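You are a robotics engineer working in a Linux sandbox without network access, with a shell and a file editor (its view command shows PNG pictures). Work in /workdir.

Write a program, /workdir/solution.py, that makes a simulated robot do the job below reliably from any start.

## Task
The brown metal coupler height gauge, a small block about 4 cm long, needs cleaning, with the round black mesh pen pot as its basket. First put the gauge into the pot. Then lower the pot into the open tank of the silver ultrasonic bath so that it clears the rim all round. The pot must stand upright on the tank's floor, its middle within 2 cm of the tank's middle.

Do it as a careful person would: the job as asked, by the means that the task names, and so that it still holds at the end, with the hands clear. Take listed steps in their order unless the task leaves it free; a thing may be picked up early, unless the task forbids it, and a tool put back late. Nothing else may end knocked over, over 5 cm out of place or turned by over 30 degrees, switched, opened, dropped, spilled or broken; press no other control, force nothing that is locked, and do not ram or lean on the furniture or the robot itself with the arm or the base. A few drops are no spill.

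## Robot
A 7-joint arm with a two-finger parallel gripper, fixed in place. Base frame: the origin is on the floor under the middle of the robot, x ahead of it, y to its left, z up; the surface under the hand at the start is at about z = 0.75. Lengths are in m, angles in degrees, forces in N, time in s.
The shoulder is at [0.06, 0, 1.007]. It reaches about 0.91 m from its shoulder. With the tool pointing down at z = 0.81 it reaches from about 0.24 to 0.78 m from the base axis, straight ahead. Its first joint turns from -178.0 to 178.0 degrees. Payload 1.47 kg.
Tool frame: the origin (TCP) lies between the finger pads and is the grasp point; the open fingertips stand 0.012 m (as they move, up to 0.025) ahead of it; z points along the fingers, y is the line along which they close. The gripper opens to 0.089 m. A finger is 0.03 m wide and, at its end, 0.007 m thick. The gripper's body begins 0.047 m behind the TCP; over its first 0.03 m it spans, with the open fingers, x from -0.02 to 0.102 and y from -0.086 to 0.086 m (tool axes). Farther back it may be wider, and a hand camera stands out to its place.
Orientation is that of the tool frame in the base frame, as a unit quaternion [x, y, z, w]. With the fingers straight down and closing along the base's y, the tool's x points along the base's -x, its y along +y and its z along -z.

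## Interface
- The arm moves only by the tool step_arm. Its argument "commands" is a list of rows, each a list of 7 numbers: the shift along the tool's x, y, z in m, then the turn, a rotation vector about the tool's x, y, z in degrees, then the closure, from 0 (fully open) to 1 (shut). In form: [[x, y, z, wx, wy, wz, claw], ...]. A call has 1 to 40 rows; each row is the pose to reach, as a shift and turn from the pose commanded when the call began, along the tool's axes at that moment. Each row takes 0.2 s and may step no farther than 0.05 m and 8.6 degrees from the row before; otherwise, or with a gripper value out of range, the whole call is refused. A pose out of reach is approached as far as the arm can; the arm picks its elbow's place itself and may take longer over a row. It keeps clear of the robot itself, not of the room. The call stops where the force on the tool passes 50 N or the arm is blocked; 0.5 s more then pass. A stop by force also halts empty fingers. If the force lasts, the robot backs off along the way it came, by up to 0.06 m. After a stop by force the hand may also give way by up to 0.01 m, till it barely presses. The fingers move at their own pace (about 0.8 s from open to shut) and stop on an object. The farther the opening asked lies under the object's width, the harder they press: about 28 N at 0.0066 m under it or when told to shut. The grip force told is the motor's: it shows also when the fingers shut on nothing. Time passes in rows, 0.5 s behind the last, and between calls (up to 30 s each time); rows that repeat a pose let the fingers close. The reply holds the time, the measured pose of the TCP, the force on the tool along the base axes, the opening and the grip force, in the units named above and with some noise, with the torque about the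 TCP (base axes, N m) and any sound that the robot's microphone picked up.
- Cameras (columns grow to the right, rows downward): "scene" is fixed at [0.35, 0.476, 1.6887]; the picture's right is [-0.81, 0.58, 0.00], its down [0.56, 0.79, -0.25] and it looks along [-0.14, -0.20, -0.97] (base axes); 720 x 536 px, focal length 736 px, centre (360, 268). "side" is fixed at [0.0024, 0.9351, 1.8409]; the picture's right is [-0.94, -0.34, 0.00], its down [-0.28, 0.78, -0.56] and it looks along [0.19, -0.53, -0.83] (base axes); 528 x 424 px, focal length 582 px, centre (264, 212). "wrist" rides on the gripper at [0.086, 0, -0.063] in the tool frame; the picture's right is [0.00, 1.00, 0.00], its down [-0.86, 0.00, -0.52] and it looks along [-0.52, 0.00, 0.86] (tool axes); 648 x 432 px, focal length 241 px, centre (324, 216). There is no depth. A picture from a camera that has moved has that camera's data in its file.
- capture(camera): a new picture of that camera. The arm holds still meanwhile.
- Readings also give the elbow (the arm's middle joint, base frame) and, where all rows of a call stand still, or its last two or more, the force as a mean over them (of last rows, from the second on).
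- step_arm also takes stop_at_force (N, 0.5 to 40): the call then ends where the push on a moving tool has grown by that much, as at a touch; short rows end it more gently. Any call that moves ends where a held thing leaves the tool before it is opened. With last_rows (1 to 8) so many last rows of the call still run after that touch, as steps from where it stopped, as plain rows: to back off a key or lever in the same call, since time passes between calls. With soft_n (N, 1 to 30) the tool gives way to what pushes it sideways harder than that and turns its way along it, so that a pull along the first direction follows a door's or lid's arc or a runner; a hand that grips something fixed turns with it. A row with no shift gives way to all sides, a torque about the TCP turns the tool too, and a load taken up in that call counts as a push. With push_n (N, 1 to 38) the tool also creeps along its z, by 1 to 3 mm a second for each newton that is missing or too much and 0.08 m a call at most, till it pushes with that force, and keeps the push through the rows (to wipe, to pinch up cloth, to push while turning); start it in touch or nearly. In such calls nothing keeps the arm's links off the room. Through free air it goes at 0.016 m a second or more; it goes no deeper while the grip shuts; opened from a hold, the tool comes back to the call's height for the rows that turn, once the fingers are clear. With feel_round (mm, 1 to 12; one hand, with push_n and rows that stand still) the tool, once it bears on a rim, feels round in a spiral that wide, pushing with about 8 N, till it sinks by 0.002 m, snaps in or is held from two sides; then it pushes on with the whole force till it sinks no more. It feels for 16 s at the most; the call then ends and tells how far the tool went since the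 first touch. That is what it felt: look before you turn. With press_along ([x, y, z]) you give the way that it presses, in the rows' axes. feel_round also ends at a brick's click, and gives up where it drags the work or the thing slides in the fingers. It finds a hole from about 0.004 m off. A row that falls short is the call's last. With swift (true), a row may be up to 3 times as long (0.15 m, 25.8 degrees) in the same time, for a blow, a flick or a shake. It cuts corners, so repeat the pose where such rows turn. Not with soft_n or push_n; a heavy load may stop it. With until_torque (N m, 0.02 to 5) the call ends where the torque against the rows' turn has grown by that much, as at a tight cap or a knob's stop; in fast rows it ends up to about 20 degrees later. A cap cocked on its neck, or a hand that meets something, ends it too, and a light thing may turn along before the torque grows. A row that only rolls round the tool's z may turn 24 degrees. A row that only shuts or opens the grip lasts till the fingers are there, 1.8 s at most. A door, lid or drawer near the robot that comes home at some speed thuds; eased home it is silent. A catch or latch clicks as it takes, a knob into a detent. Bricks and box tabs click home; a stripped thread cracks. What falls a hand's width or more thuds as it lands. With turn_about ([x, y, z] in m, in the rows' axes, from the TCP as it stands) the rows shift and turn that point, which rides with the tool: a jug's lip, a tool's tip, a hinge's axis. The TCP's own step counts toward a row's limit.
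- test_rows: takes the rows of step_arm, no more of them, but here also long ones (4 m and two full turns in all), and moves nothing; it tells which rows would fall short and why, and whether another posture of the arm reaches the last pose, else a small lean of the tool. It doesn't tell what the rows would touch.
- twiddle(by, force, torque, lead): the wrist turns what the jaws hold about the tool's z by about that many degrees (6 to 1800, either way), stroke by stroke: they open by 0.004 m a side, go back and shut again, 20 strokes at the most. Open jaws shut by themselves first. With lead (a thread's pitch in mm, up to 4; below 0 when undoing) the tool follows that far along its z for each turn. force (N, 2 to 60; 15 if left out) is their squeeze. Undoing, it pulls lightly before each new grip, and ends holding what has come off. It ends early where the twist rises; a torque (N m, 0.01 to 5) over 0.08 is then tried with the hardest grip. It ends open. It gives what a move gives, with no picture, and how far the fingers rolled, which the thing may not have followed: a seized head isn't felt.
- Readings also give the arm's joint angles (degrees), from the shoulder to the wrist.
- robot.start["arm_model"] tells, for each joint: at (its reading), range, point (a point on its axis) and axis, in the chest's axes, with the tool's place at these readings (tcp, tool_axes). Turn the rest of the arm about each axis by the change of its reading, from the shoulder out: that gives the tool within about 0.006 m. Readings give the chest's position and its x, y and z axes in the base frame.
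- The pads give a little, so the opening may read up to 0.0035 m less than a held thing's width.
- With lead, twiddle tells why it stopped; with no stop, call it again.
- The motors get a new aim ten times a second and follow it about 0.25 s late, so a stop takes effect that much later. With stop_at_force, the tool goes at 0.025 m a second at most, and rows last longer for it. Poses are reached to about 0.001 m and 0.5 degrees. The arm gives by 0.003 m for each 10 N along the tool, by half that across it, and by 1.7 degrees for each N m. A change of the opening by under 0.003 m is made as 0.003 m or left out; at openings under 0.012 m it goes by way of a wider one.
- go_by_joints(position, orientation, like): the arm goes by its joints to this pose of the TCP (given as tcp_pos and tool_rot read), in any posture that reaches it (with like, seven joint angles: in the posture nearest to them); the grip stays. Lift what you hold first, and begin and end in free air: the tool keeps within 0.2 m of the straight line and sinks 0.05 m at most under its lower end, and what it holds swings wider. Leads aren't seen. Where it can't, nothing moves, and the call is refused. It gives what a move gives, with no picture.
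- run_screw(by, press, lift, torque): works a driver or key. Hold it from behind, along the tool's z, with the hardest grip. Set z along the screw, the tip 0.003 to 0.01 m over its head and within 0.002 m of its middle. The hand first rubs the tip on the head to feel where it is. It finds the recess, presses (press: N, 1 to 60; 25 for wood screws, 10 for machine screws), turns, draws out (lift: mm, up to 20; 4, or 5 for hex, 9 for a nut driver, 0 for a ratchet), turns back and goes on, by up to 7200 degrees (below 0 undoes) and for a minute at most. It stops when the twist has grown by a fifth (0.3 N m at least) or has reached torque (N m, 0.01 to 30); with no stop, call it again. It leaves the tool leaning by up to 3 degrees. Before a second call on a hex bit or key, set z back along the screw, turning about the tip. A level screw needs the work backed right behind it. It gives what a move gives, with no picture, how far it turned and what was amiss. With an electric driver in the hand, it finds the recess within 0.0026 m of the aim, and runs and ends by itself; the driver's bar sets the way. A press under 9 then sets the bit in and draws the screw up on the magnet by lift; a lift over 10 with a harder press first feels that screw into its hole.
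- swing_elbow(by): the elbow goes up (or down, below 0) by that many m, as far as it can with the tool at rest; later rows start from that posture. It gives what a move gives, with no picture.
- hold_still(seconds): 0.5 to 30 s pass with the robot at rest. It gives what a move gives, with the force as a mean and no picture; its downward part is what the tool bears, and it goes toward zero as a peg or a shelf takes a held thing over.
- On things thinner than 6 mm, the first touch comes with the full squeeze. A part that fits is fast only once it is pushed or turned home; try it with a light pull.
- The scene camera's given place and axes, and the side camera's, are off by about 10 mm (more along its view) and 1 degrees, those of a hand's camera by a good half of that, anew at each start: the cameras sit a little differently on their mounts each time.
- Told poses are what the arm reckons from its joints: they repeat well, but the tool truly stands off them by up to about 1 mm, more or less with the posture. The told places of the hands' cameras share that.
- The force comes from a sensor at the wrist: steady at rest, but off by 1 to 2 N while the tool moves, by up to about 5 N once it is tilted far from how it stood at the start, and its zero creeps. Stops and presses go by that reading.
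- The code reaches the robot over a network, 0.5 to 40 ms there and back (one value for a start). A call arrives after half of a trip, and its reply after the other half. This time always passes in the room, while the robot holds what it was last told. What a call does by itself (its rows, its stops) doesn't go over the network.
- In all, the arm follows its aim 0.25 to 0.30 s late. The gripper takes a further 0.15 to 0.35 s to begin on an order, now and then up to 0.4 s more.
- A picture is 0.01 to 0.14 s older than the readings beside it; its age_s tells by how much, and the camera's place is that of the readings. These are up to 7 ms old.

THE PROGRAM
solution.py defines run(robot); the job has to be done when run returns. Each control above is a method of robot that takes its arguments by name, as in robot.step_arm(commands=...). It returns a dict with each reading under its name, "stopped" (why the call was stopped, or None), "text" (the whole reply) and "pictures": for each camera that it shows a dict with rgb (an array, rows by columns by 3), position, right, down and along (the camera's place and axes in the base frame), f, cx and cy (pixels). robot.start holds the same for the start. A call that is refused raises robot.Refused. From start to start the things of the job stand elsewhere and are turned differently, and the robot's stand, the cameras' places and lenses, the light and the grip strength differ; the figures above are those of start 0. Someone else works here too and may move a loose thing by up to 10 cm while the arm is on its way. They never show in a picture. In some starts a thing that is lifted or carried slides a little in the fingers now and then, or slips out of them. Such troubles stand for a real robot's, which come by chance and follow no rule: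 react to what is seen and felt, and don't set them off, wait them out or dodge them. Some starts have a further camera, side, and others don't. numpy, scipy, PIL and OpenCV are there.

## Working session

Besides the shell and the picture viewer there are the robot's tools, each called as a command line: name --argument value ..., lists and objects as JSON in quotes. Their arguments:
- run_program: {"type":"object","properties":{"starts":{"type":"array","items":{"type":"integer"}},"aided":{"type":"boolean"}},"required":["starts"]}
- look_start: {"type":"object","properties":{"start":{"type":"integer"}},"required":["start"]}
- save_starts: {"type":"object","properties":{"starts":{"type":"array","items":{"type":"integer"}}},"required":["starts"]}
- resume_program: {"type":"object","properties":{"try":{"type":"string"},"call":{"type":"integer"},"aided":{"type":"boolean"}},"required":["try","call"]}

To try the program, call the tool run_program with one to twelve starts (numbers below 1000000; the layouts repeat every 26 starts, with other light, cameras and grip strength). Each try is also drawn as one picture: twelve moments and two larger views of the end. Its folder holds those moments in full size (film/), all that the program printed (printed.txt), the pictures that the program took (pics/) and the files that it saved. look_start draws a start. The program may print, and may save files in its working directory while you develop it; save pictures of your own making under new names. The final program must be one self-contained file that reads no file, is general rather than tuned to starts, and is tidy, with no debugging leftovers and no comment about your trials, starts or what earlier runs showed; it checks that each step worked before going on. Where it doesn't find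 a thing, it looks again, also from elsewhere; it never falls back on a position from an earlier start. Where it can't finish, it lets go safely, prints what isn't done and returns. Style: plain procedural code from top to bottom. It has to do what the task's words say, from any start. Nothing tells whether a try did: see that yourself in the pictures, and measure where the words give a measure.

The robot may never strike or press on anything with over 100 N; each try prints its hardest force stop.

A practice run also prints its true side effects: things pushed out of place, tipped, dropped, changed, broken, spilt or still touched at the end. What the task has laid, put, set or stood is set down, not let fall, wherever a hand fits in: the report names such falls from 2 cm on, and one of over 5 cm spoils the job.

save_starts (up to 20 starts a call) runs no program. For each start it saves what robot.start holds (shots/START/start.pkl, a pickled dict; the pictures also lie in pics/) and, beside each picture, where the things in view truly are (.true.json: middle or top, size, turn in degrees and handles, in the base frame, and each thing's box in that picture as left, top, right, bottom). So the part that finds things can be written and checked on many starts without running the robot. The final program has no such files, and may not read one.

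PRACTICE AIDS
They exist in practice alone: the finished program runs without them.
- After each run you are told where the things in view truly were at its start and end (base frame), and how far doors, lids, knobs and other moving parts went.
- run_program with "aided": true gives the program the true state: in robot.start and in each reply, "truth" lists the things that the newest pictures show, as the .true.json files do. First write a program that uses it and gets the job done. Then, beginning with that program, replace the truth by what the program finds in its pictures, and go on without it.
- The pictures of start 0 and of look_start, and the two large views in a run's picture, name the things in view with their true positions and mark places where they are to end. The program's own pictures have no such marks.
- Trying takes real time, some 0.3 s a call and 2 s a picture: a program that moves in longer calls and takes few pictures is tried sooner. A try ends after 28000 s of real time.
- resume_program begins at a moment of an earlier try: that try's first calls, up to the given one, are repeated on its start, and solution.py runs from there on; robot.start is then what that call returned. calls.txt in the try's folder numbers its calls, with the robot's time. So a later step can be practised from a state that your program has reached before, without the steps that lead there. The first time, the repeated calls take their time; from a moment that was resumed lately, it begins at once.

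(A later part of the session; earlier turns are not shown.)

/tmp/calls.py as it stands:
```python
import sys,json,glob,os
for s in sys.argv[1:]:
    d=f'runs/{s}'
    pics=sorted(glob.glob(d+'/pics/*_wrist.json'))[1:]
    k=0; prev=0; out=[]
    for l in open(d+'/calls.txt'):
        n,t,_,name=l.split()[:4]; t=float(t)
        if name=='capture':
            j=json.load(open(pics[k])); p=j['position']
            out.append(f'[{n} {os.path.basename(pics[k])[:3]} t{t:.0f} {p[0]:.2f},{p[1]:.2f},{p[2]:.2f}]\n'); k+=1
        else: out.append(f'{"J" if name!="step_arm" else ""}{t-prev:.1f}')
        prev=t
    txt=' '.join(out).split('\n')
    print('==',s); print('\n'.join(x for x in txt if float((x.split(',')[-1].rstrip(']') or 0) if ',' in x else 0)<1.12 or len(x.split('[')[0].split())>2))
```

run_program --starts '[124,125,126,127,128,129,130,131,132,149]' --aided false

```text
start 124: the program ran to its end; ended at 108 s after 50 calls; force stops 0; side effects: none; picture: runs/065_start124/film.png
truly, at the start (base frame, m): brown height gauge middle [0.244, 0.649, 0.756], turned 27.0 degrees; pen pot middle [0.266, 0.455, 0.799], turned 122.0 degrees; bath top [0.447, 0.465, 0.81], turned -90.0 degrees; ultrasonic bath power button middle [0.357, 0.37, 0.776], slid to -0.0 (shut 0.0, open 0.002)
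truly, at the end (base frame, m): brown height gauge middle [0.447, 0.465, 0.82], turned 61.0 degrees; pen pot middle [0.446, 0.465, 0.859], turned 122.0 degrees; bath top [0.447, 0.465, 0.81], turned -90.0 degrees; ultrasonic bath middle [0.447, 0.465, 0.84], turned -90.0 degrees; ultrasonic bath timer knob middle [0.351, 0.431, 0.782], turned to 0.0 degrees (shut 0.0, open 270.0); ultrasonic bath plug middle [0.627, 0.59, 0.86], turned -90.0 degrees; wash bottle middle [0.479, 0.655, 0.855], turned 180.0 degrees; ultrasonic bath cord middle [0.589, 0.584, 0.774]; throttle plug middle [0.627, 0.7, 0.86], turned -90.0 degrees; flat wagon middle [0.16, 0.42, 0.772], turned -90.0 degrees; goods van middle [0.16, 0.57, 0.787], turned -90.0 degrees; throttle cord middle [0.425, 0.741, 0.761]
truly, parts that move: ultrasonic bath power button slides from 0 (shut) to 2 (open) mm: -0 at the start, -0 to -0 on the way, -0 at the end; ultrasonic bath timer knob turns from 0 (shut) to 270 (open) degrees: 0 at the start, 0 to 0 on the way, 0 at the end; label printer power button slides from 0 (shut) to 2 (open) mm: -0 at the start, -0 to -0 on the way, -0 at the end; throttle power key slides from 0 (shut) to 2 (open) mm: -0 at the start, -0 to -0 on the way, -0 at the end; direction slider slides from 0 (shut) to 18 (open) mm: 18 at the start, 18 to 18 on the way, 18 at the end; speed knob turns from 0 (shut) to 270 (open) degrees: 0 at the start, 0 to 0 on the way, 0 at the end; flat wagon axle turns from 0 (shut) to 360 (open) degrees: -0 at the start, -0 to -0 on the way, -0 at the end; open wagon axle turns from 0 (shut) to 360 (open) degrees: -0 at the start, -0 to -0 on the way, -0 at the end
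Done: the gauge is in the pot, and the pot stands in the middle of the tank.

start 125: the program ran to its end; ended at 109 s after 50 calls; force stops 0; side effects: none; picture: runs/065_start125/film.png
truly, at the start (base frame, m): brown height gauge middle [0.3, 0.693, 0.756], turned -169.0 degrees; pen pot middle [0.326, 0.423, 0.799], turned 170.0 degrees; bath top [0.497, 0.515, 0.81], turned -90.0 degrees; flat wagon middle [0.21, 0.47, 0.772], turned -90.0 degrees
truly, at the end (base frame, m): brown height gauge middle [0.493, 0.507, 0.82], turned -129.0 degrees; pen pot middle [0.497, 0.516, 0.859], turned 170.0 degrees; bath top [0.497, 0.515, 0.81], turned -90.0 degrees; ultrasonic bath middle [0.497, 0.515, 0.84], turned -90.0 degrees; ultrasonic bath timer knob middle [0.401, 0.481, 0.782], turned to 0.0 degrees (shut 0.0, open 270.0); ultrasonic bath plug middle [0.677, 0.64, 0.86], turned -90.0 degrees; wash bottle middle [0.529, 0.705, 0.855], turned 180.0 degrees; ultrasonic bath cord middle [0.639, 0.634, 0.774]; throttle plug middle [0.677, 0.75, 0.86], turned -90.0 degrees; flat wagon middle [0.21, 0.47, 0.772], turned -90.0 degrees; goods van middle [0.21, 0.62, 0.787], turned -90.0 degrees; throttle cord middle [0.475, 0.791, 0.761]
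truly, parts that move: ultrasonic bath timer knob turns from 0 (shut) to 270 (open) degrees: 0 at the start, 0 to 0 on the way, 0 at the end; ultrasonic bath power button slides from 0 (shut) to 2 (open) mm: -0 at the start, -0 to -0 on the way, -0 at the end; throttle power key slides from 0 (shut) to 2 (open) mm: -0 at the start, -0 to -0 on the way, -0 at the end; direction slider slides from 0 (shut) to 18 (open) mm: 18 at the start, 18 to 18 on the way, 18 at the end; label printer power button slides from 0 (shut) to 2 (open) mm: -0 at the start, -0 to -0 on the way, -0 at the end; speed knob turns from 0 (shut) to 270 (open) degrees: 0 at the start, 0 to 0 on the way, 0 at the end; flat wagon axle turns from 0 (shut) to 360 (open) degrees: -0 at the start, -0 to -0 on the way, -0 at the end; flat wagon axle turns from 0 (shut) to 360 (open) degrees: -0 at the start, -0 to -0 on the way, -0 at the end
Done: the gauge is in the pot, and the pot stands in the middle of the tank.

start 126: the program ran to its end; ended at 231 s after 104 calls; force stops 0; side effects: none; picture: runs/065_start126/film.png
truly, at the start (base frame, m): brown height gauge middle [0.373, 0.657, 0.756], turned 64.0 degrees; pen pot middle [0.284, 0.553, 0.799], turned -147.0 degrees; bath top [0.472, 0.417, 0.81], turned -84.0 degrees; ultrasonic bath power button middle [0.393, 0.313, 0.776], slid to -0.0 (shut 0.0, open 0.002); ultrasonic bath timer knob middle [0.38, 0.373, 0.782], turned to 0.0 degrees (shut 0.0, open 270.0); ultrasonic bath middle [0.472, 0.417, 0.84], turned -84.0 degrees
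truly, at the end (base frame, m): brown height gauge middle [0.478, 0.397, 0.82], turned 13.0 degrees; pen pot middle [0.469, 0.417, 0.859], turned -164.0 degrees; bath top [0.472, 0.417, 0.81], turned -84.0 degrees; ultrasonic bath middle [0.472, 0.417, 0.84], turned -84.0 degrees; ultrasonic bath timer knob middle [0.38, 0.373, 0.782], turned to 0.0 degrees (shut 0.0, open 270.0); ultrasonic bath power button middle [0.393, 0.313, 0.776], slid to -0.0 (shut 0.0, open 0.002); ultrasonic bath plug middle [0.627, 0.59, 0.86], turned -90.0 degrees; ultrasonic bath cord middle [0.593, 0.565, 0.774]; wash bottle middle [0.479, 0.655, 0.855], turned 180.0 degrees; throttle plug middle [0.627, 0.7, 0.86], turned -90.0 degrees; flat wagon middle [0.16, 0.42, 0.772], turned -90.0 degrees; goods van middle [0.16, 0.57, 0.787], turned -90.0 degrees
truly, parts that move: ultrasonic bath power button slides from 0 (shut) to 2 (open) mm: -0 at the start, -0 to -0 on the way, -0 at the end; ultrasonic bath timer knob turns from 0 (shut) to 270 (open) degrees: 0 at the start, 0 to 0 on the way, 0 at the end; label printer power button slides from 0 (shut) to 2 (open) mm: -0 at the start, -0 to -0 on the way, -0 at the end; throttle power key slides from 0 (shut) to 2 (open) mm: -0 at the start, -0 to -0 on the way, -0 at the end; direction slider slides from 0 (shut) to 18 (open) mm: 18 at the start, 18 to 18 on the way, 18 at the end; speed knob turns from 0 (shut) to 270 (open) degrees: 0 at the start, 0 to 0 on the way, 0 at the end; open wagon axle turns from 0 (shut) to 360 (open) degrees: -0 at the start, -0 to -0 on the way, -0 at the end
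Done: the gauge is in the pot, and the pot stands in the middle of the tank.

start 127: the program ran to its end; ended at 236 s after 103 calls; force stops 0; side effects: none; picture: runs/065_start127/film.png
truly, at the start (base frame, m): brown height gauge middle [0.319, 0.559, 0.756], turned -104.0 degrees; pen pot middle [0.25, 0.47, 0.799], turned 69.0 degrees; bath top [0.447, 0.465, 0.81], turned -90.0 degrees; goods van middle [0.16, 0.57, 0.787], turned -90.0 degrees; flat wagon middle [0.16, 0.42, 0.772], turned -90.0 degrees; wheelset middle [0.094, 0.524, 0.768], turned -102.0 degrees; wheelset middle [0.084, 0.465, 0.768], turned -59.0 degrees; wheelset middle [0.086, 0.542, 0.768], turned -86.0 degrees; ultrasonic bath timer knob middle [0.351, 0.431, 0.782], turned to 0.0 degrees (shut 0.0, open 270.0); ultrasonic bath middle [0.447, 0.465, 0.84], turned -90.0 degrees; ultrasonic bath power button middle [0.357, 0.37, 0.776], slid to -0.0 (shut 0.0, open 0.002); direction slider middle [0.101, 0.76, 0.815], slid to 0.018 (shut 0.0, open 0.018); throttle power key middle [0.141, 0.77, 0.81], slid to -0.0 (shut 0.0, open 0.002); open wagon middle [0.01, 0.68, 0.785], turned -90.0 degrees; wash bottle middle [0.479, 0.655, 0.855], turned 180.0 degrees
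truly, at the end (base frame, m): brown height gauge middle [0.442, 0.449, 0.82], turned 44.0 degrees; pen pot middle [0.445, 0.465, 0.859], turned 73.0 degrees; bath top [0.447, 0.465, 0.81], turned -90.0 degrees; ultrasonic bath middle [0.447, 0.465, 0.84], turned -90.0 degrees; ultrasonic bath timer knob middle [0.351, 0.431, 0.782], turned to 0.0 degrees (shut 0.0, open 270.0); ultrasonic bath power button middle [0.357, 0.37, 0.776], slid to -0.0 (shut 0.0, open 0.002); ultrasonic bath plug middle [0.627, 0.59, 0.86], turned -90.0 degrees; wash bottle middle [0.479, 0.655, 0.855], turned 180.0 degrees; ultrasonic bath cord middle [0.589, 0.584, 0.774]; flat wagon middle [0.16, 0.42, 0.772], turned -90.0 degrees; goods van middle [0.16, 0.57, 0.787], turned -90.0 degrees; throttle cord middle [0.425, 0.741, 0.761]
truly, parts that move: ultrasonic bath timer knob turns from 0 (shut) to 270 (open) degrees: 0 at the start, 0 to 0 on the way, 0 at the end; ultrasonic bath power button slides from 0 (shut) to 2 (open) mm: -0 at the start, -0 to -0 on the way, -0 at the end; direction slider slides from 0 (shut) to 18 (open) mm: 18 at the start, 18 to 18 on the way, 18 at the end; throttle power key slides from 0 (shut) to 2 (open) mm: -0 at the start, -0 to -0 on the way, -0 at the end; label printer power button slides from 0 (shut) to 2 (open) mm: -0 at the start, -0 to -0 on the way, -0 at the end; speed knob turns from 0 (shut) to 270 (open) degrees: 0 at the start, 0 to 0 on the way, 0 at the end
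Done: the gauge is in the pot, and the pot stands in the middle of the tank.

start 128: the program ran to its end; ended at 111 s after 50 calls; force stops 0; side effects: none; picture: runs/065_start128/film.png
truly, at the start (base frame, m): brown height gauge middle [0.344, 0.626, 0.756], turned -30.0 degrees; pen pot middle [0.342, 0.51, 0.799], turned -18.0 degrees; bath top [0.497, 0.515, 0.81], turned -90.0 degrees; track rubber middle [-0.08, 0.51, 0.76], turned -75.0 degrees; wheelset middle [0.134, 0.515, 0.768], turned -59.0 degrees
truly, at the end (base frame, m): brown height gauge middle [0.483, 0.514, 0.82], turned 3.0 degrees; pen pot middle [0.495, 0.515, 0.859], turned -17.0 degrees; bath top [0.497, 0.515, 0.81], turned -90.0 degrees; ultrasonic bath middle [0.497, 0.515, 0.84], turned -90.0 degrees; ultrasonic bath timer knob middle [0.401, 0.481, 0.782], turned to 0.0 degrees (shut 0.0, open 270.0); ultrasonic bath power button middle [0.407, 0.42, 0.776], slid to -0.0 (shut 0.0, open 0.002); ultrasonic bath plug middle [0.677, 0.64, 0.86], turned -90.0 degrees; wash bottle middle [0.529, 0.705, 0.855], turned 180.0 degrees; ultrasonic bath cord middle [0.639, 0.634, 0.774]; flat wagon middle [0.21, 0.47, 0.772], turned -90.0 degrees; goods van middle [0.21, 0.62, 0.787], turned -90.0 degrees; throttle cord middle [0.475, 0.791, 0.761]
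truly, parts that move: ultrasonic bath timer knob turns from 0 (shut) to 270 (open) degrees: 0 at the start, 0 to 0 on the way, 0 at the end; ultrasonic bath power button slides from 0 (shut) to 2 (open) mm: -0 at the start, -0 to -0 on the way, -0 at the end; throttle power key slides from 0 (shut) to 2 (open) mm: -0 at the start, -0 to -0 on the way, -0 at the end; direction slider slides from 0 (shut) to 18 (open) mm: 18 at the start, 18 to 18 on the way, 18 at the end; label printer power button slides from 0 (shut) to 2 (open) mm: -0 at the start, -0 to -0 on the way, -0 at the end
Done: the gauge is in the pot, and the pot stands in the middle of the tank.

start 129: the program ran to its end; ended at 111 s after 50 calls; force stops 0; side effects: none; picture: runs/065_start129/film.png
truly, at the start (base frame, m): brown height gauge middle [0.333, 0.58, 0.756], turned -155.0 degrees; pen pot middle [0.304, 0.367, 0.799], turned -163.0 degrees; bath top [0.497, 0.465, 0.81], turned -90.0 degrees; ultrasonic bath power button middle [0.407, 0.37, 0.776], slid to -0.0 (shut 0.0, open 0.002)
truly, at the end (base frame, m): brown height gauge middle [0.499, 0.464, 0.82], turned -170.0 degrees; pen pot middle [0.497, 0.465, 0.859], turned -164.0 degrees; bath top [0.497, 0.465, 0.81], turned -90.0 degrees; ultrasonic bath middle [0.497, 0.465, 0.84], turned -90.0 degrees; ultrasonic bath timer knob middle [0.401, 0.431, 0.782], turned to 0.0 degrees (shut 0.0, open 270.0); ultrasonic bath plug middle [0.677, 0.59, 0.86], turned -90.0 degrees; wash bottle middle [0.529, 0.655, 0.855], turned 180.0 degrees; ultrasonic bath cord middle [0.639, 0.584, 0.774]; throttle plug middle [0.677, 0.7, 0.86], turned -90.0 degrees; flat wagon middle [0.21, 0.42, 0.772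], turned -90.0 degrees; goods van middle [0.21, 0.57, 0.787], turned -90.0 degrees; throttle cord middle [0.475, 0.741, 0.761]
truly, parts that move: ultrasonic bath power button slides from 0 (shut) to 2 (open) mm: -0 at the start, -0 to -0 on the way, -0 at the end; ultrasonic bath timer knob turns from 0 (shut) to 270 (open) degrees: 0 at the start, 0 to 0 on the way, 0 at the end; throttle power key slides from 0 (shut) to 2 (open) mm: -0 at the start, -0 to -0 on the way, -0 at the end; direction slider slides from 0 (shut) to 18 (open) mm: 18 at the start, 18 to 18 on the way, 18 at the end; label printer power button slides from 0 (shut) to 2 (open) mm: -0 at the start, -0 to -0 on the way, -0 at the end; speed knob turns from 0 (shut) to 270 (open) degrees: 0 at the start, 0 to 0 on the way, 0 at the end
Done: the gauge is in the pot, and the pot stands in the middle of the tank.

start 130: the program ran to its end; ended at 159 s after 73 calls; force stops 0; side effects: none; picture: runs/065_start130/film.png
truly, at the start (base frame, m): brown height gauge middle [0.241, 0.53, 0.756], turned 62.0 degrees; pen pot middle [0.22, 0.393, 0.799], turned -4.0 degrees; bath top [0.395, 0.358, 0.81], turned -84.0 degrees; flat wagon middle [0.11, 0.37, 0.772], turned -90.0 degrees; ultrasonic bath middle [0.395, 0.358, 0.84], turned -84.0 degrees; ultrasonic bath timer knob middle [0.303, 0.314, 0.782], turned to 0.0 degrees (shut 0.0, open 270.0); goods van middle [0.11, 0.52, 0.787], turned -90.0 degrees; wheelset middle [0.034, 0.415, 0.768], turned -59.0 degrees; ultrasonic bath power button middle [0.316, 0.254, 0.776], slid to -0.0 (shut 0.0, open 0.002); wheelset middle [0.044, 0.474, 0.768], turned -102.0 degrees; wheelset middle [0.036, 0.492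, 0.768], turned -86.0 degrees
truly, at the end (base frame, m): brown height gauge middle [0.39, 0.346, 0.82], turned 58.0 degrees; pen pot middle [0.396, 0.358, 0.859], turned -9.0 degrees; bath top [0.395, 0.358, 0.81], turned -84.0 degrees; ultrasonic bath middle [0.395, 0.358, 0.84], turned -84.0 degrees; ultrasonic bath timer knob middle [0.303, 0.314, 0.782], turned to 0.0 degrees (shut 0.0, open 270.0); ultrasonic bath power button middle [0.316, 0.254, 0.776], slid to -0.0 (shut 0.0, open 0.002); ultrasonic bath plug middle [0.577, 0.54, 0.86], turned -90.0 degrees; ultrasonic bath cord middle [0.525, 0.508, 0.779]; wash bottle middle [0.429, 0.605, 0.855], turned 180.0 degrees; flat wagon middle [0.11, 0.37, 0.772], turned -90.0 degrees; goods van middle [0.11, 0.52, 0.787], turned -90.0 degrees
truly, parts that move: ultrasonic bath timer knob turns from 0 (shut) to 270 (open) degrees: 0 at the start, 0 to 0 on the way, 0 at the end; ultrasonic bath power button slides from 0 (shut) to 2 (open) mm: -0 at the start, -0 to -0 on the way, -0 at the end; label printer power button slides from 0 (shut) to 2 (open) mm: -0 at the start, -0 to -0 on the way, -0 at the end; throttle power key slides from 0 (shut) to 2 (open) mm: -0 at the start, -0 to -0 on the way, -0 at the end; direction slider slides from 0 (shut) to 18 (open) mm: 18 at the start, 18 to 18 on the way, 18 at the end; goods van axle turns from 0 (shut) to 360 (open) degrees: -0 at the start, -0 to -0 on the way, -0 at the end; goods van axle turns from 0 (shut) to 360 (open) degrees: -0 at the start, -0 to -0 on the way, -0 at the end; goods van axle turns from 0 (shut) to 360 (open) degrees: -0 at the start, -0 to -0 on the way, -0 at the end
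Done: the gauge is in the pot, and the pot stands in the middle of the tank.

start 131: the program ran to its end; ended at 222 s after 102 calls; force stops 0; side effects: none; picture: runs/065_start131/film.png
truly, at the start (base frame, m): brown height gauge middle [0.308, 0.388, 0.756], turned -48.0 degrees; pen pot middle [0.26, 0.53, 0.799], turned -57.0 degrees; bath top [0.447, 0.465, 0.81], turned -90.0 degrees; ultrasonic bath timer knob middle [0.351, 0.431, 0.782], turned to 0.0 degrees (shut 0.0, open 270.0); flat wagon middle [0.16, 0.42, 0.772], turned -90.0 degrees; ultrasonic bath middle [0.447, 0.465, 0.84], turned -90.0 degrees; goods van middle [0.16, 0.57, 0.787], turned -90.0 degrees; ultrasonic bath power button middle [0.357, 0.37, 0.776], slid to -0.0 (shut 0.0, open 0.002); wheelset middle [0.084, 0.465, 0.768], turned -59.0 degrees; wheelset middle [0.094, 0.524, 0.768], turned -102.0 degrees; wheelset middle [0.086, 0.542, 0.768], turned -86.0 degrees; wash bottle middle [0.479, 0.655, 0.855], turned 180.0 degrees; throttle power key middle [0.141, 0.77, 0.81], slid to -0.0 (shut 0.0, open 0.002); direction slider middle [0.101, 0.76, 0.815], slid to 0.018 (shut 0.0, open 0.018)
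truly, at the end (base frame, m): brown height gauge middle [0.437, 0.479, 0.82], turned -64.0 degrees; pen pot middle [0.447, 0.465, 0.859], turned -45.0 degrees; bath top [0.447, 0.465, 0.81], turned -90.0 degrees; ultrasonic bath middle [0.447, 0.465, 0.84], turned -90.0 degrees; ultrasonic bath timer knob middle [0.351, 0.431, 0.782], turned to 0.0 degrees (shut 0.0, open 270.0); ultrasonic bath power button middle [0.357, 0.37, 0.776], slid to -0.0 (shut 0.0, open 0.002); ultrasonic bath plug middle [0.627, 0.59, 0.86], turned -90.0 degrees; wash bottle middle [0.479, 0.655, 0.855], turned 180.0 degrees; ultrasonic bath cord middle [0.589, 0.584, 0.774]; flat wagon middle [0.16, 0.42, 0.772], turned -90.0 degrees; goods van middle [0.16, 0.57, 0.787], turned -90.0 degrees; throttle cord middle [0.425, 0.741, 0.761]
truly, parts that move: ultrasonic bath timer knob turns from 0 (shut) to 270 (open) degrees: 0 at the start, 0 to 0 on the way, 0 at the end; ultrasonic bath power button slides from 0 (shut) to 2 (open) mm: -0 at the start, -0 to -0 on the way, -0 at the end; throttle power key slides from 0 (shut) to 2 (open) mm: -0 at the start, -0 to -0 on the way, -0 at the end; direction slider slides from 0 (shut) to 18 (open) mm: 18 at the start, 18 to 18 on the way, 18 at the end; label printer power button slides from 0 (shut) to 2 (open) mm: -0 at the start, -0 to -0 on the way, -0 at the end; speed knob turns from 0 (shut) to 270 (open) degrees: 0 at the start, 0 to 0 on the way, 0 at the end
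Done: the gauge is in the pot, and the pot stands in the middle of the tank.

start 132: the program ran to its end; ended at 108 s after 50 calls; force stops 0; side effects: none; picture: runs/065_start132/film.png
truly, at the start (base frame, m): brown height gauge middle [0.302, 0.607, 0.756], turned 83.0 degrees; pen pot middle [0.279, 0.409, 0.799], turned 18.0 degrees; bath top [0.447, 0.465, 0.81], turned -90.0 degrees; flat wagon middle [0.16, 0.42, 0.772], turned -90.0 degrees; wheelset middle [0.084, 0.465, 0.768], turned -59.0 degrees; wheelset middle [0.094, 0.524, 0.768], turned -102.0 degrees; goods van middle [0.16, 0.57, 0.787], turned -90.0 degrees; wheelset middle [0.086, 0.542, 0.768], turned -86.0 degrees; ultrasonic bath timer knob middle [0.351, 0.431, 0.782], turned to 0.0 degrees (shut 0.0, open 270.0); track rubber middle [-0.13, 0.46, 0.76], turned -75.0 degrees; open wagon middle [0.01, 0.68, 0.785], turned -90.0 degrees
truly, at the end (base frame, m): brown height gauge middle [0.447, 0.47, 0.82], turned 106.0 degrees; pen pot middle [0.448, 0.465, 0.859], turned 18.0 degrees; bath top [0.447, 0.465, 0.81], turned -90.0 degrees; ultrasonic bath middle [0.447, 0.465, 0.84], turned -90.0 degrees; ultrasonic bath timer knob middle [0.351, 0.431, 0.782], turned to 0.0 degrees (shut 0.0, open 270.0); ultrasonic bath plug middle [0.627, 0.59, 0.86], turned -90.0 degrees; wash bottle middle [0.479, 0.655, 0.855], turned 180.0 degrees; ultrasonic bath cord middle [0.589, 0.584, 0.774]; throttle plug middle [0.627, 0.7, 0.86], turned -90.0 degrees; flat wagon middle [0.16, 0.42, 0.772], turned -90.0 degrees; goods van middle [0.16, 0.57, 0.787], turned -90.0 degrees; throttle cord middle [0.425, 0.741, 0.761]
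truly, parts that move: ultrasonic bath timer knob turns from 0 (shut) to 270 (open) degrees: 0 at the start, 0 to 0 on the way, 0 at the end; ultrasonic bath power button slides from 0 (shut) to 2 (open) mm: -0 at the start, -0 to -0 on the way, -0 at the end; label printer power button slides from 0 (shut) to 2 (open) mm: -0 at the start, -0 to -0 on the way, -0 at the end; throttle power key slides from 0 (shut) to 2 (open) mm: -0 at the start, -0 to -0 on the way, -0 at the end; direction slider slides from 0 (shut) to 18 (open) mm: 18 at the start, 18 to 18 on the way, 18 at the end; flat wagon axle turns from 0 (shut) to 360 (open) degrees: -0 at the start, -0 to -0 on the way, -0 at the end
Done: the gauge is in the pot, and the pot stands in the middle of the tank.

start 149: the program ran to its end; ended at 108 s after 49 calls; force stops 0; side effects: none; picture: runs/065_start149/film.png
truly, at the start (base frame, m): brown height gauge middle [0.242, 0.583, 0.756], turned 88.0 degrees; pen pot middle [0.202, 0.498, 0.799], turned 113.0 degrees; bath top [0.397, 0.465, 0.81], turned -90.0 degrees; track rubber middle [-0.18, 0.46, 0.76], turned -75.0 degrees; wheelset middle [0.034, 0.465, 0.768], turned -59.0 degrees; flat wagon middle [0.11, 0.42, 0.772], turned -90.0 degrees; wheelset middle [0.044, 0.524, 0.768], turned -102.0 degrees; wheelset middle [0.036, 0.542, 0.768], turned -86.0 degrees; goods van middle [0.11, 0.57, 0.787], turned -90.0 degrees
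truly, at the end (base frame, m): brown height gauge middle [0.395, 0.462, 0.82], turned 101.0 degrees; pen pot middle [0.395, 0.465, 0.859], turned 110.0 degrees; bath top [0.397, 0.465, 0.81], turned -90.0 degrees; ultrasonic bath middle [0.397, 0.465, 0.84], turned -90.0 degrees; ultrasonic bath timer knob middle [0.301, 0.431, 0.782], turned to 0.0 degrees (shut 0.0, open 270.0); ultrasonic bath plug middle [0.577, 0.59, 0.86], turned -90.0 degrees; wash bottle middle [0.429, 0.655, 0.855], turned 180.0 degrees; ultrasonic bath cord middle [0.539, 0.584, 0.774]; flat wagon middle [0.11, 0.42, 0.772], turned -90.0 degrees; goods van middle [0.11, 0.57, 0.787], turned -90.0 degrees; throttle cord middle [0.375, 0.741, 0.761]
truly, parts that move: ultrasonic bath timer knob turns from 0 (shut) to 270 (open) degrees: 0 at the start, 0 to 0 on the way, 0 at the end; ultrasonic bath power button slides from 0 (shut) to 2 (open) mm: -0 at the start, -0 to -0 on the way, -0 at the end; label printer power button slides from 0 (shut) to 2 (open) mm: -0 at the start, -0 to -0 on the way, -0 at the end; throttle power key slides from 0 (shut) to 2 (open) mm: -0 at the start, -0 to -0 on the way, -0 at the end; direction slider slides from 0 (shut) to 18 (open) mm: 18 at the start, 18 to 18 on the way, 18 at the end; speed knob turns from 0 (shut) to 270 (open) degrees: 0 at the start, 0 to 0 on the way, 0 at the end; flat wagon axle turns from 0 (shut) to 360 (open) degrees: -0 at the start, -0 to -0 on the way, -0 at the end
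Done: the gauge is in the pot, and the pot stands in the middle of the tank.
```

```bash
cd /workdir && python /tmp/calls.py 065_start126 065_start127 065_start130 065_start131; md5sum solution.py runs/065_start131/solution.py
```

```text
== 065_start126
1.0 2.0 2.4 [4 005 t5 0.17,0.42,1.16]
 16.0 [17 021 t38 0.28,0.56,1.03]
 1.5 1.0 3.8 [21 026 t44 0.40,0.70,0.98]
 4.3 [23 028 t48 0.40,0.70,0.91]
 3.3 1.4 1.5 4.7 [28 035 t59 0.34,0.62,0.96]
 4.4 1.4 1.8 2.6 [33 041 t69 0.28,0.56,1.03]
 1.5 2.0 5.6 3.0 [38 048 t81 0.20,0.55,0.96]
 4.2 2.1 1.6 3.8 2.2 1.1 1.6 1.6 [47 060 t100 0.17,0.42,1.16]
 13.0 [60 076 t128 0.29,0.59,1.03]
 1.5 1.6 5.6 3.8 [65 082 t141 0.20,0.58,0.96]
 4.4 2.1 1.6 1.9 2.0 2.2 1.6 1.8 [74 093 t158 0.17,0.42,1.16]
 14.5 [87 109 t189 0.28,0.60,1.03]
 1.6 1.6 5.6 3.7 [92 115 t202 0.20,0.59,0.96]
 4.2 2.1 1.0 5.6 2.4 [98 122 t217 0.38,0.41,1.11]
 3.2 2.9 1.4 1.6 5.4 [104 129 t231 0.47,0.42,1.09]

== 065_start127
1.0 1.7 1.3 [4 004 t4 0.17,0.42,1.16]
 15.7 [16 020 t34 0.25,0.47,1.03]
 2.2 1.5 5.3 [20 025 t43 0.29,0.58,0.99]
 4.3 [22 027 t47 0.29,0.58,0.92]
 3.0 1.7 1.5 0.8 1.1 3.7 [29 036 t59 0.25,0.47,1.03]
 2.2 1.6 5.5 3.5 [34 043 t72 0.17,0.42,1.16]
 12.5 1.6 5.5 1.3 3.1 1.3 5.4 3.9 [53 069 t120 0.25,0.47,1.03]
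 2.2 1.6 5.3 [57 074 t130 0.18,0.42,1.16]
 11.5 1.3 5.6 1.5 [73 093 t165 0.29,0.57,0.98]
 4.3 [75 095 t170 0.29,0.57,0.92]
 3.0 1.9 1.5 5.6 1.5 [81 102 t183 0.31,0.40,0.96]
 4.4 1.3 1.7 2.5 [86 108 t193 0.25,0.47,1.03]
 1.5 1.9 5.5 5.6 [91 114 t207 0.16,0.47,0.96]
 4.1 2.1 1.4 5.6 1.5 [97 121 t222 0.36,0.47,1.11]
 3.2 2.9 1.4 1.5 5.0 [103 128 t236 0.45,0.47,1.09]

== 065_start130
1.0 1.7 1.4 [4 004 t4 0.17,0.42,1.16]
 16.0 [16 020 t34 0.22,0.39,1.03]
 1.6 1.0 4.9 [20 025 t42 0.28,0.62,0.93]
 4.3 [22 027 t46 0.28,0.62,0.87]
 3.5 [24 030 t50 0.22,0.39,1.03]
 2.2 1.0 5.3 [28 035 t58 0.17,0.42,1.16]
 10.6 0.9 5.4 [43 054 t92 0.32,0.64,0.97]
 4.3 [45 056 t96 0.32,0.64,0.91]
 3.3 1.5 1.5 5.7 1.3 [51 064 t109 0.23,0.48,0.96]
 4.4 1.4 1.7 2.6 [56 070 t119 0.22,0.39,1.03]
 1.5 1.8 5.5 1.8 [61 077 t130 0.13,0.38,0.96]
 4.4 2.1 0.9 5.6 1.1 [67 085 t144 0.31,0.35,1.11]
 3.2 2.8 1.4 1.5 5.4 [73 092 t158 0.39,0.36,1.09]

== 065_start131
1.0 1.5 1.2 [4 004 t4 0.17,0.42,1.16]
 15.5 [16 020 t34 0.26,0.53,1.03]
 1.7 0.9 5.6 1.8 [21 026 t44 0.23,0.47,0.93]
 4.3 [23 029 t48 0.23,0.47,0.86]
 3.3 1.6 1.5 5.4 [28 036 t60 0.21,0.60,0.96]
 4.4 1.4 1.5 2.6 [33 042 t70 0.26,0.53,1.03]
 1.5 2.0 4.6 [37 048 t78 0.18,0.53,0.96]
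 4.2 1.9 1.0 1.8 2.2 2.2 1.5 1.4 [46 060 t94 0.17,0.42,1.16]
 14.3 [58 075 t123 0.27,0.52,1.03]
 1.6 1.7 5.6 3.8 [63 081 t135 0.18,0.52,0.96]
 4.4 1.9 1.5 1.4 1.9 2.6 1.8 1.3 [72 092 t152 0.17,0.42,1.16]
 13.3 [84 107 t180 0.27,0.52,1.03]
 1.5 1.7 5.6 3.8 [89 113 t192 0.18,0.52,0.96]
 4.2 2.1 1.5 5.6 1.5 [95 120 t207 0.36,0.47,1.11]
 3.2 2.7 1.0 1.3 1.6 5.0 [102 128 t222 0.45,0.47,1.09]

c8e290faf2490a32e0b357f41183ac65  solution.py
c8e290faf2490a32e0b357f41183ac65  runs/065_start131/solution.py
```

```bash
cd /workdir && python - <<'E'
from PIL import Image, ImageDraw
items=[('126','048'),('126','076'),('126','109'),('126','129'),('131','048'),('131','075'),('131','107'),('131','128'),('127','027'),('127','036'),('127','095'),('127','128'),('130','025'),('130','027'),('130','056'),('130','092')]
W,H=324,216
sheet=Image.new('RGB',(W*4,H*4))
for i,(s,n) in enumerate(items):
    im=Image.open(f'runs/065_start{s}/pics/{n}_wrist.png').convert('RGB').crop((81,50,567,374)).resize((W,H),Image.LANCZOS).point(lambda v:int(255*(v/255)**0.65))
    ImageDraw.Draw(im).text((5,5),f'{s} {n}',fill=(255,255,0))
    sheet.paste(im,((i%4)*W,(i//4)*H))
sheet.save('/tmp/sheet065.png')
E
```

```text
(no output)
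```

View /tmp/sheet065.png

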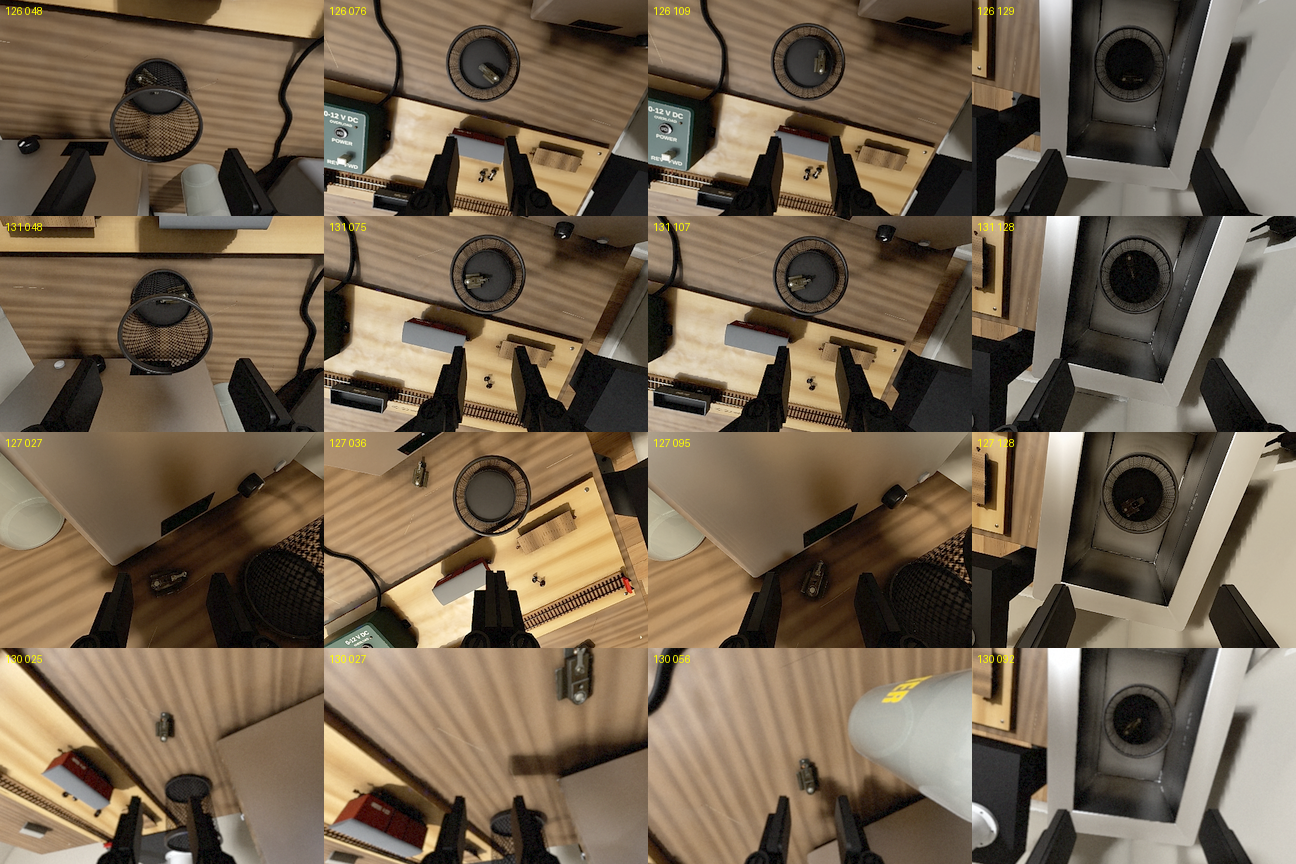

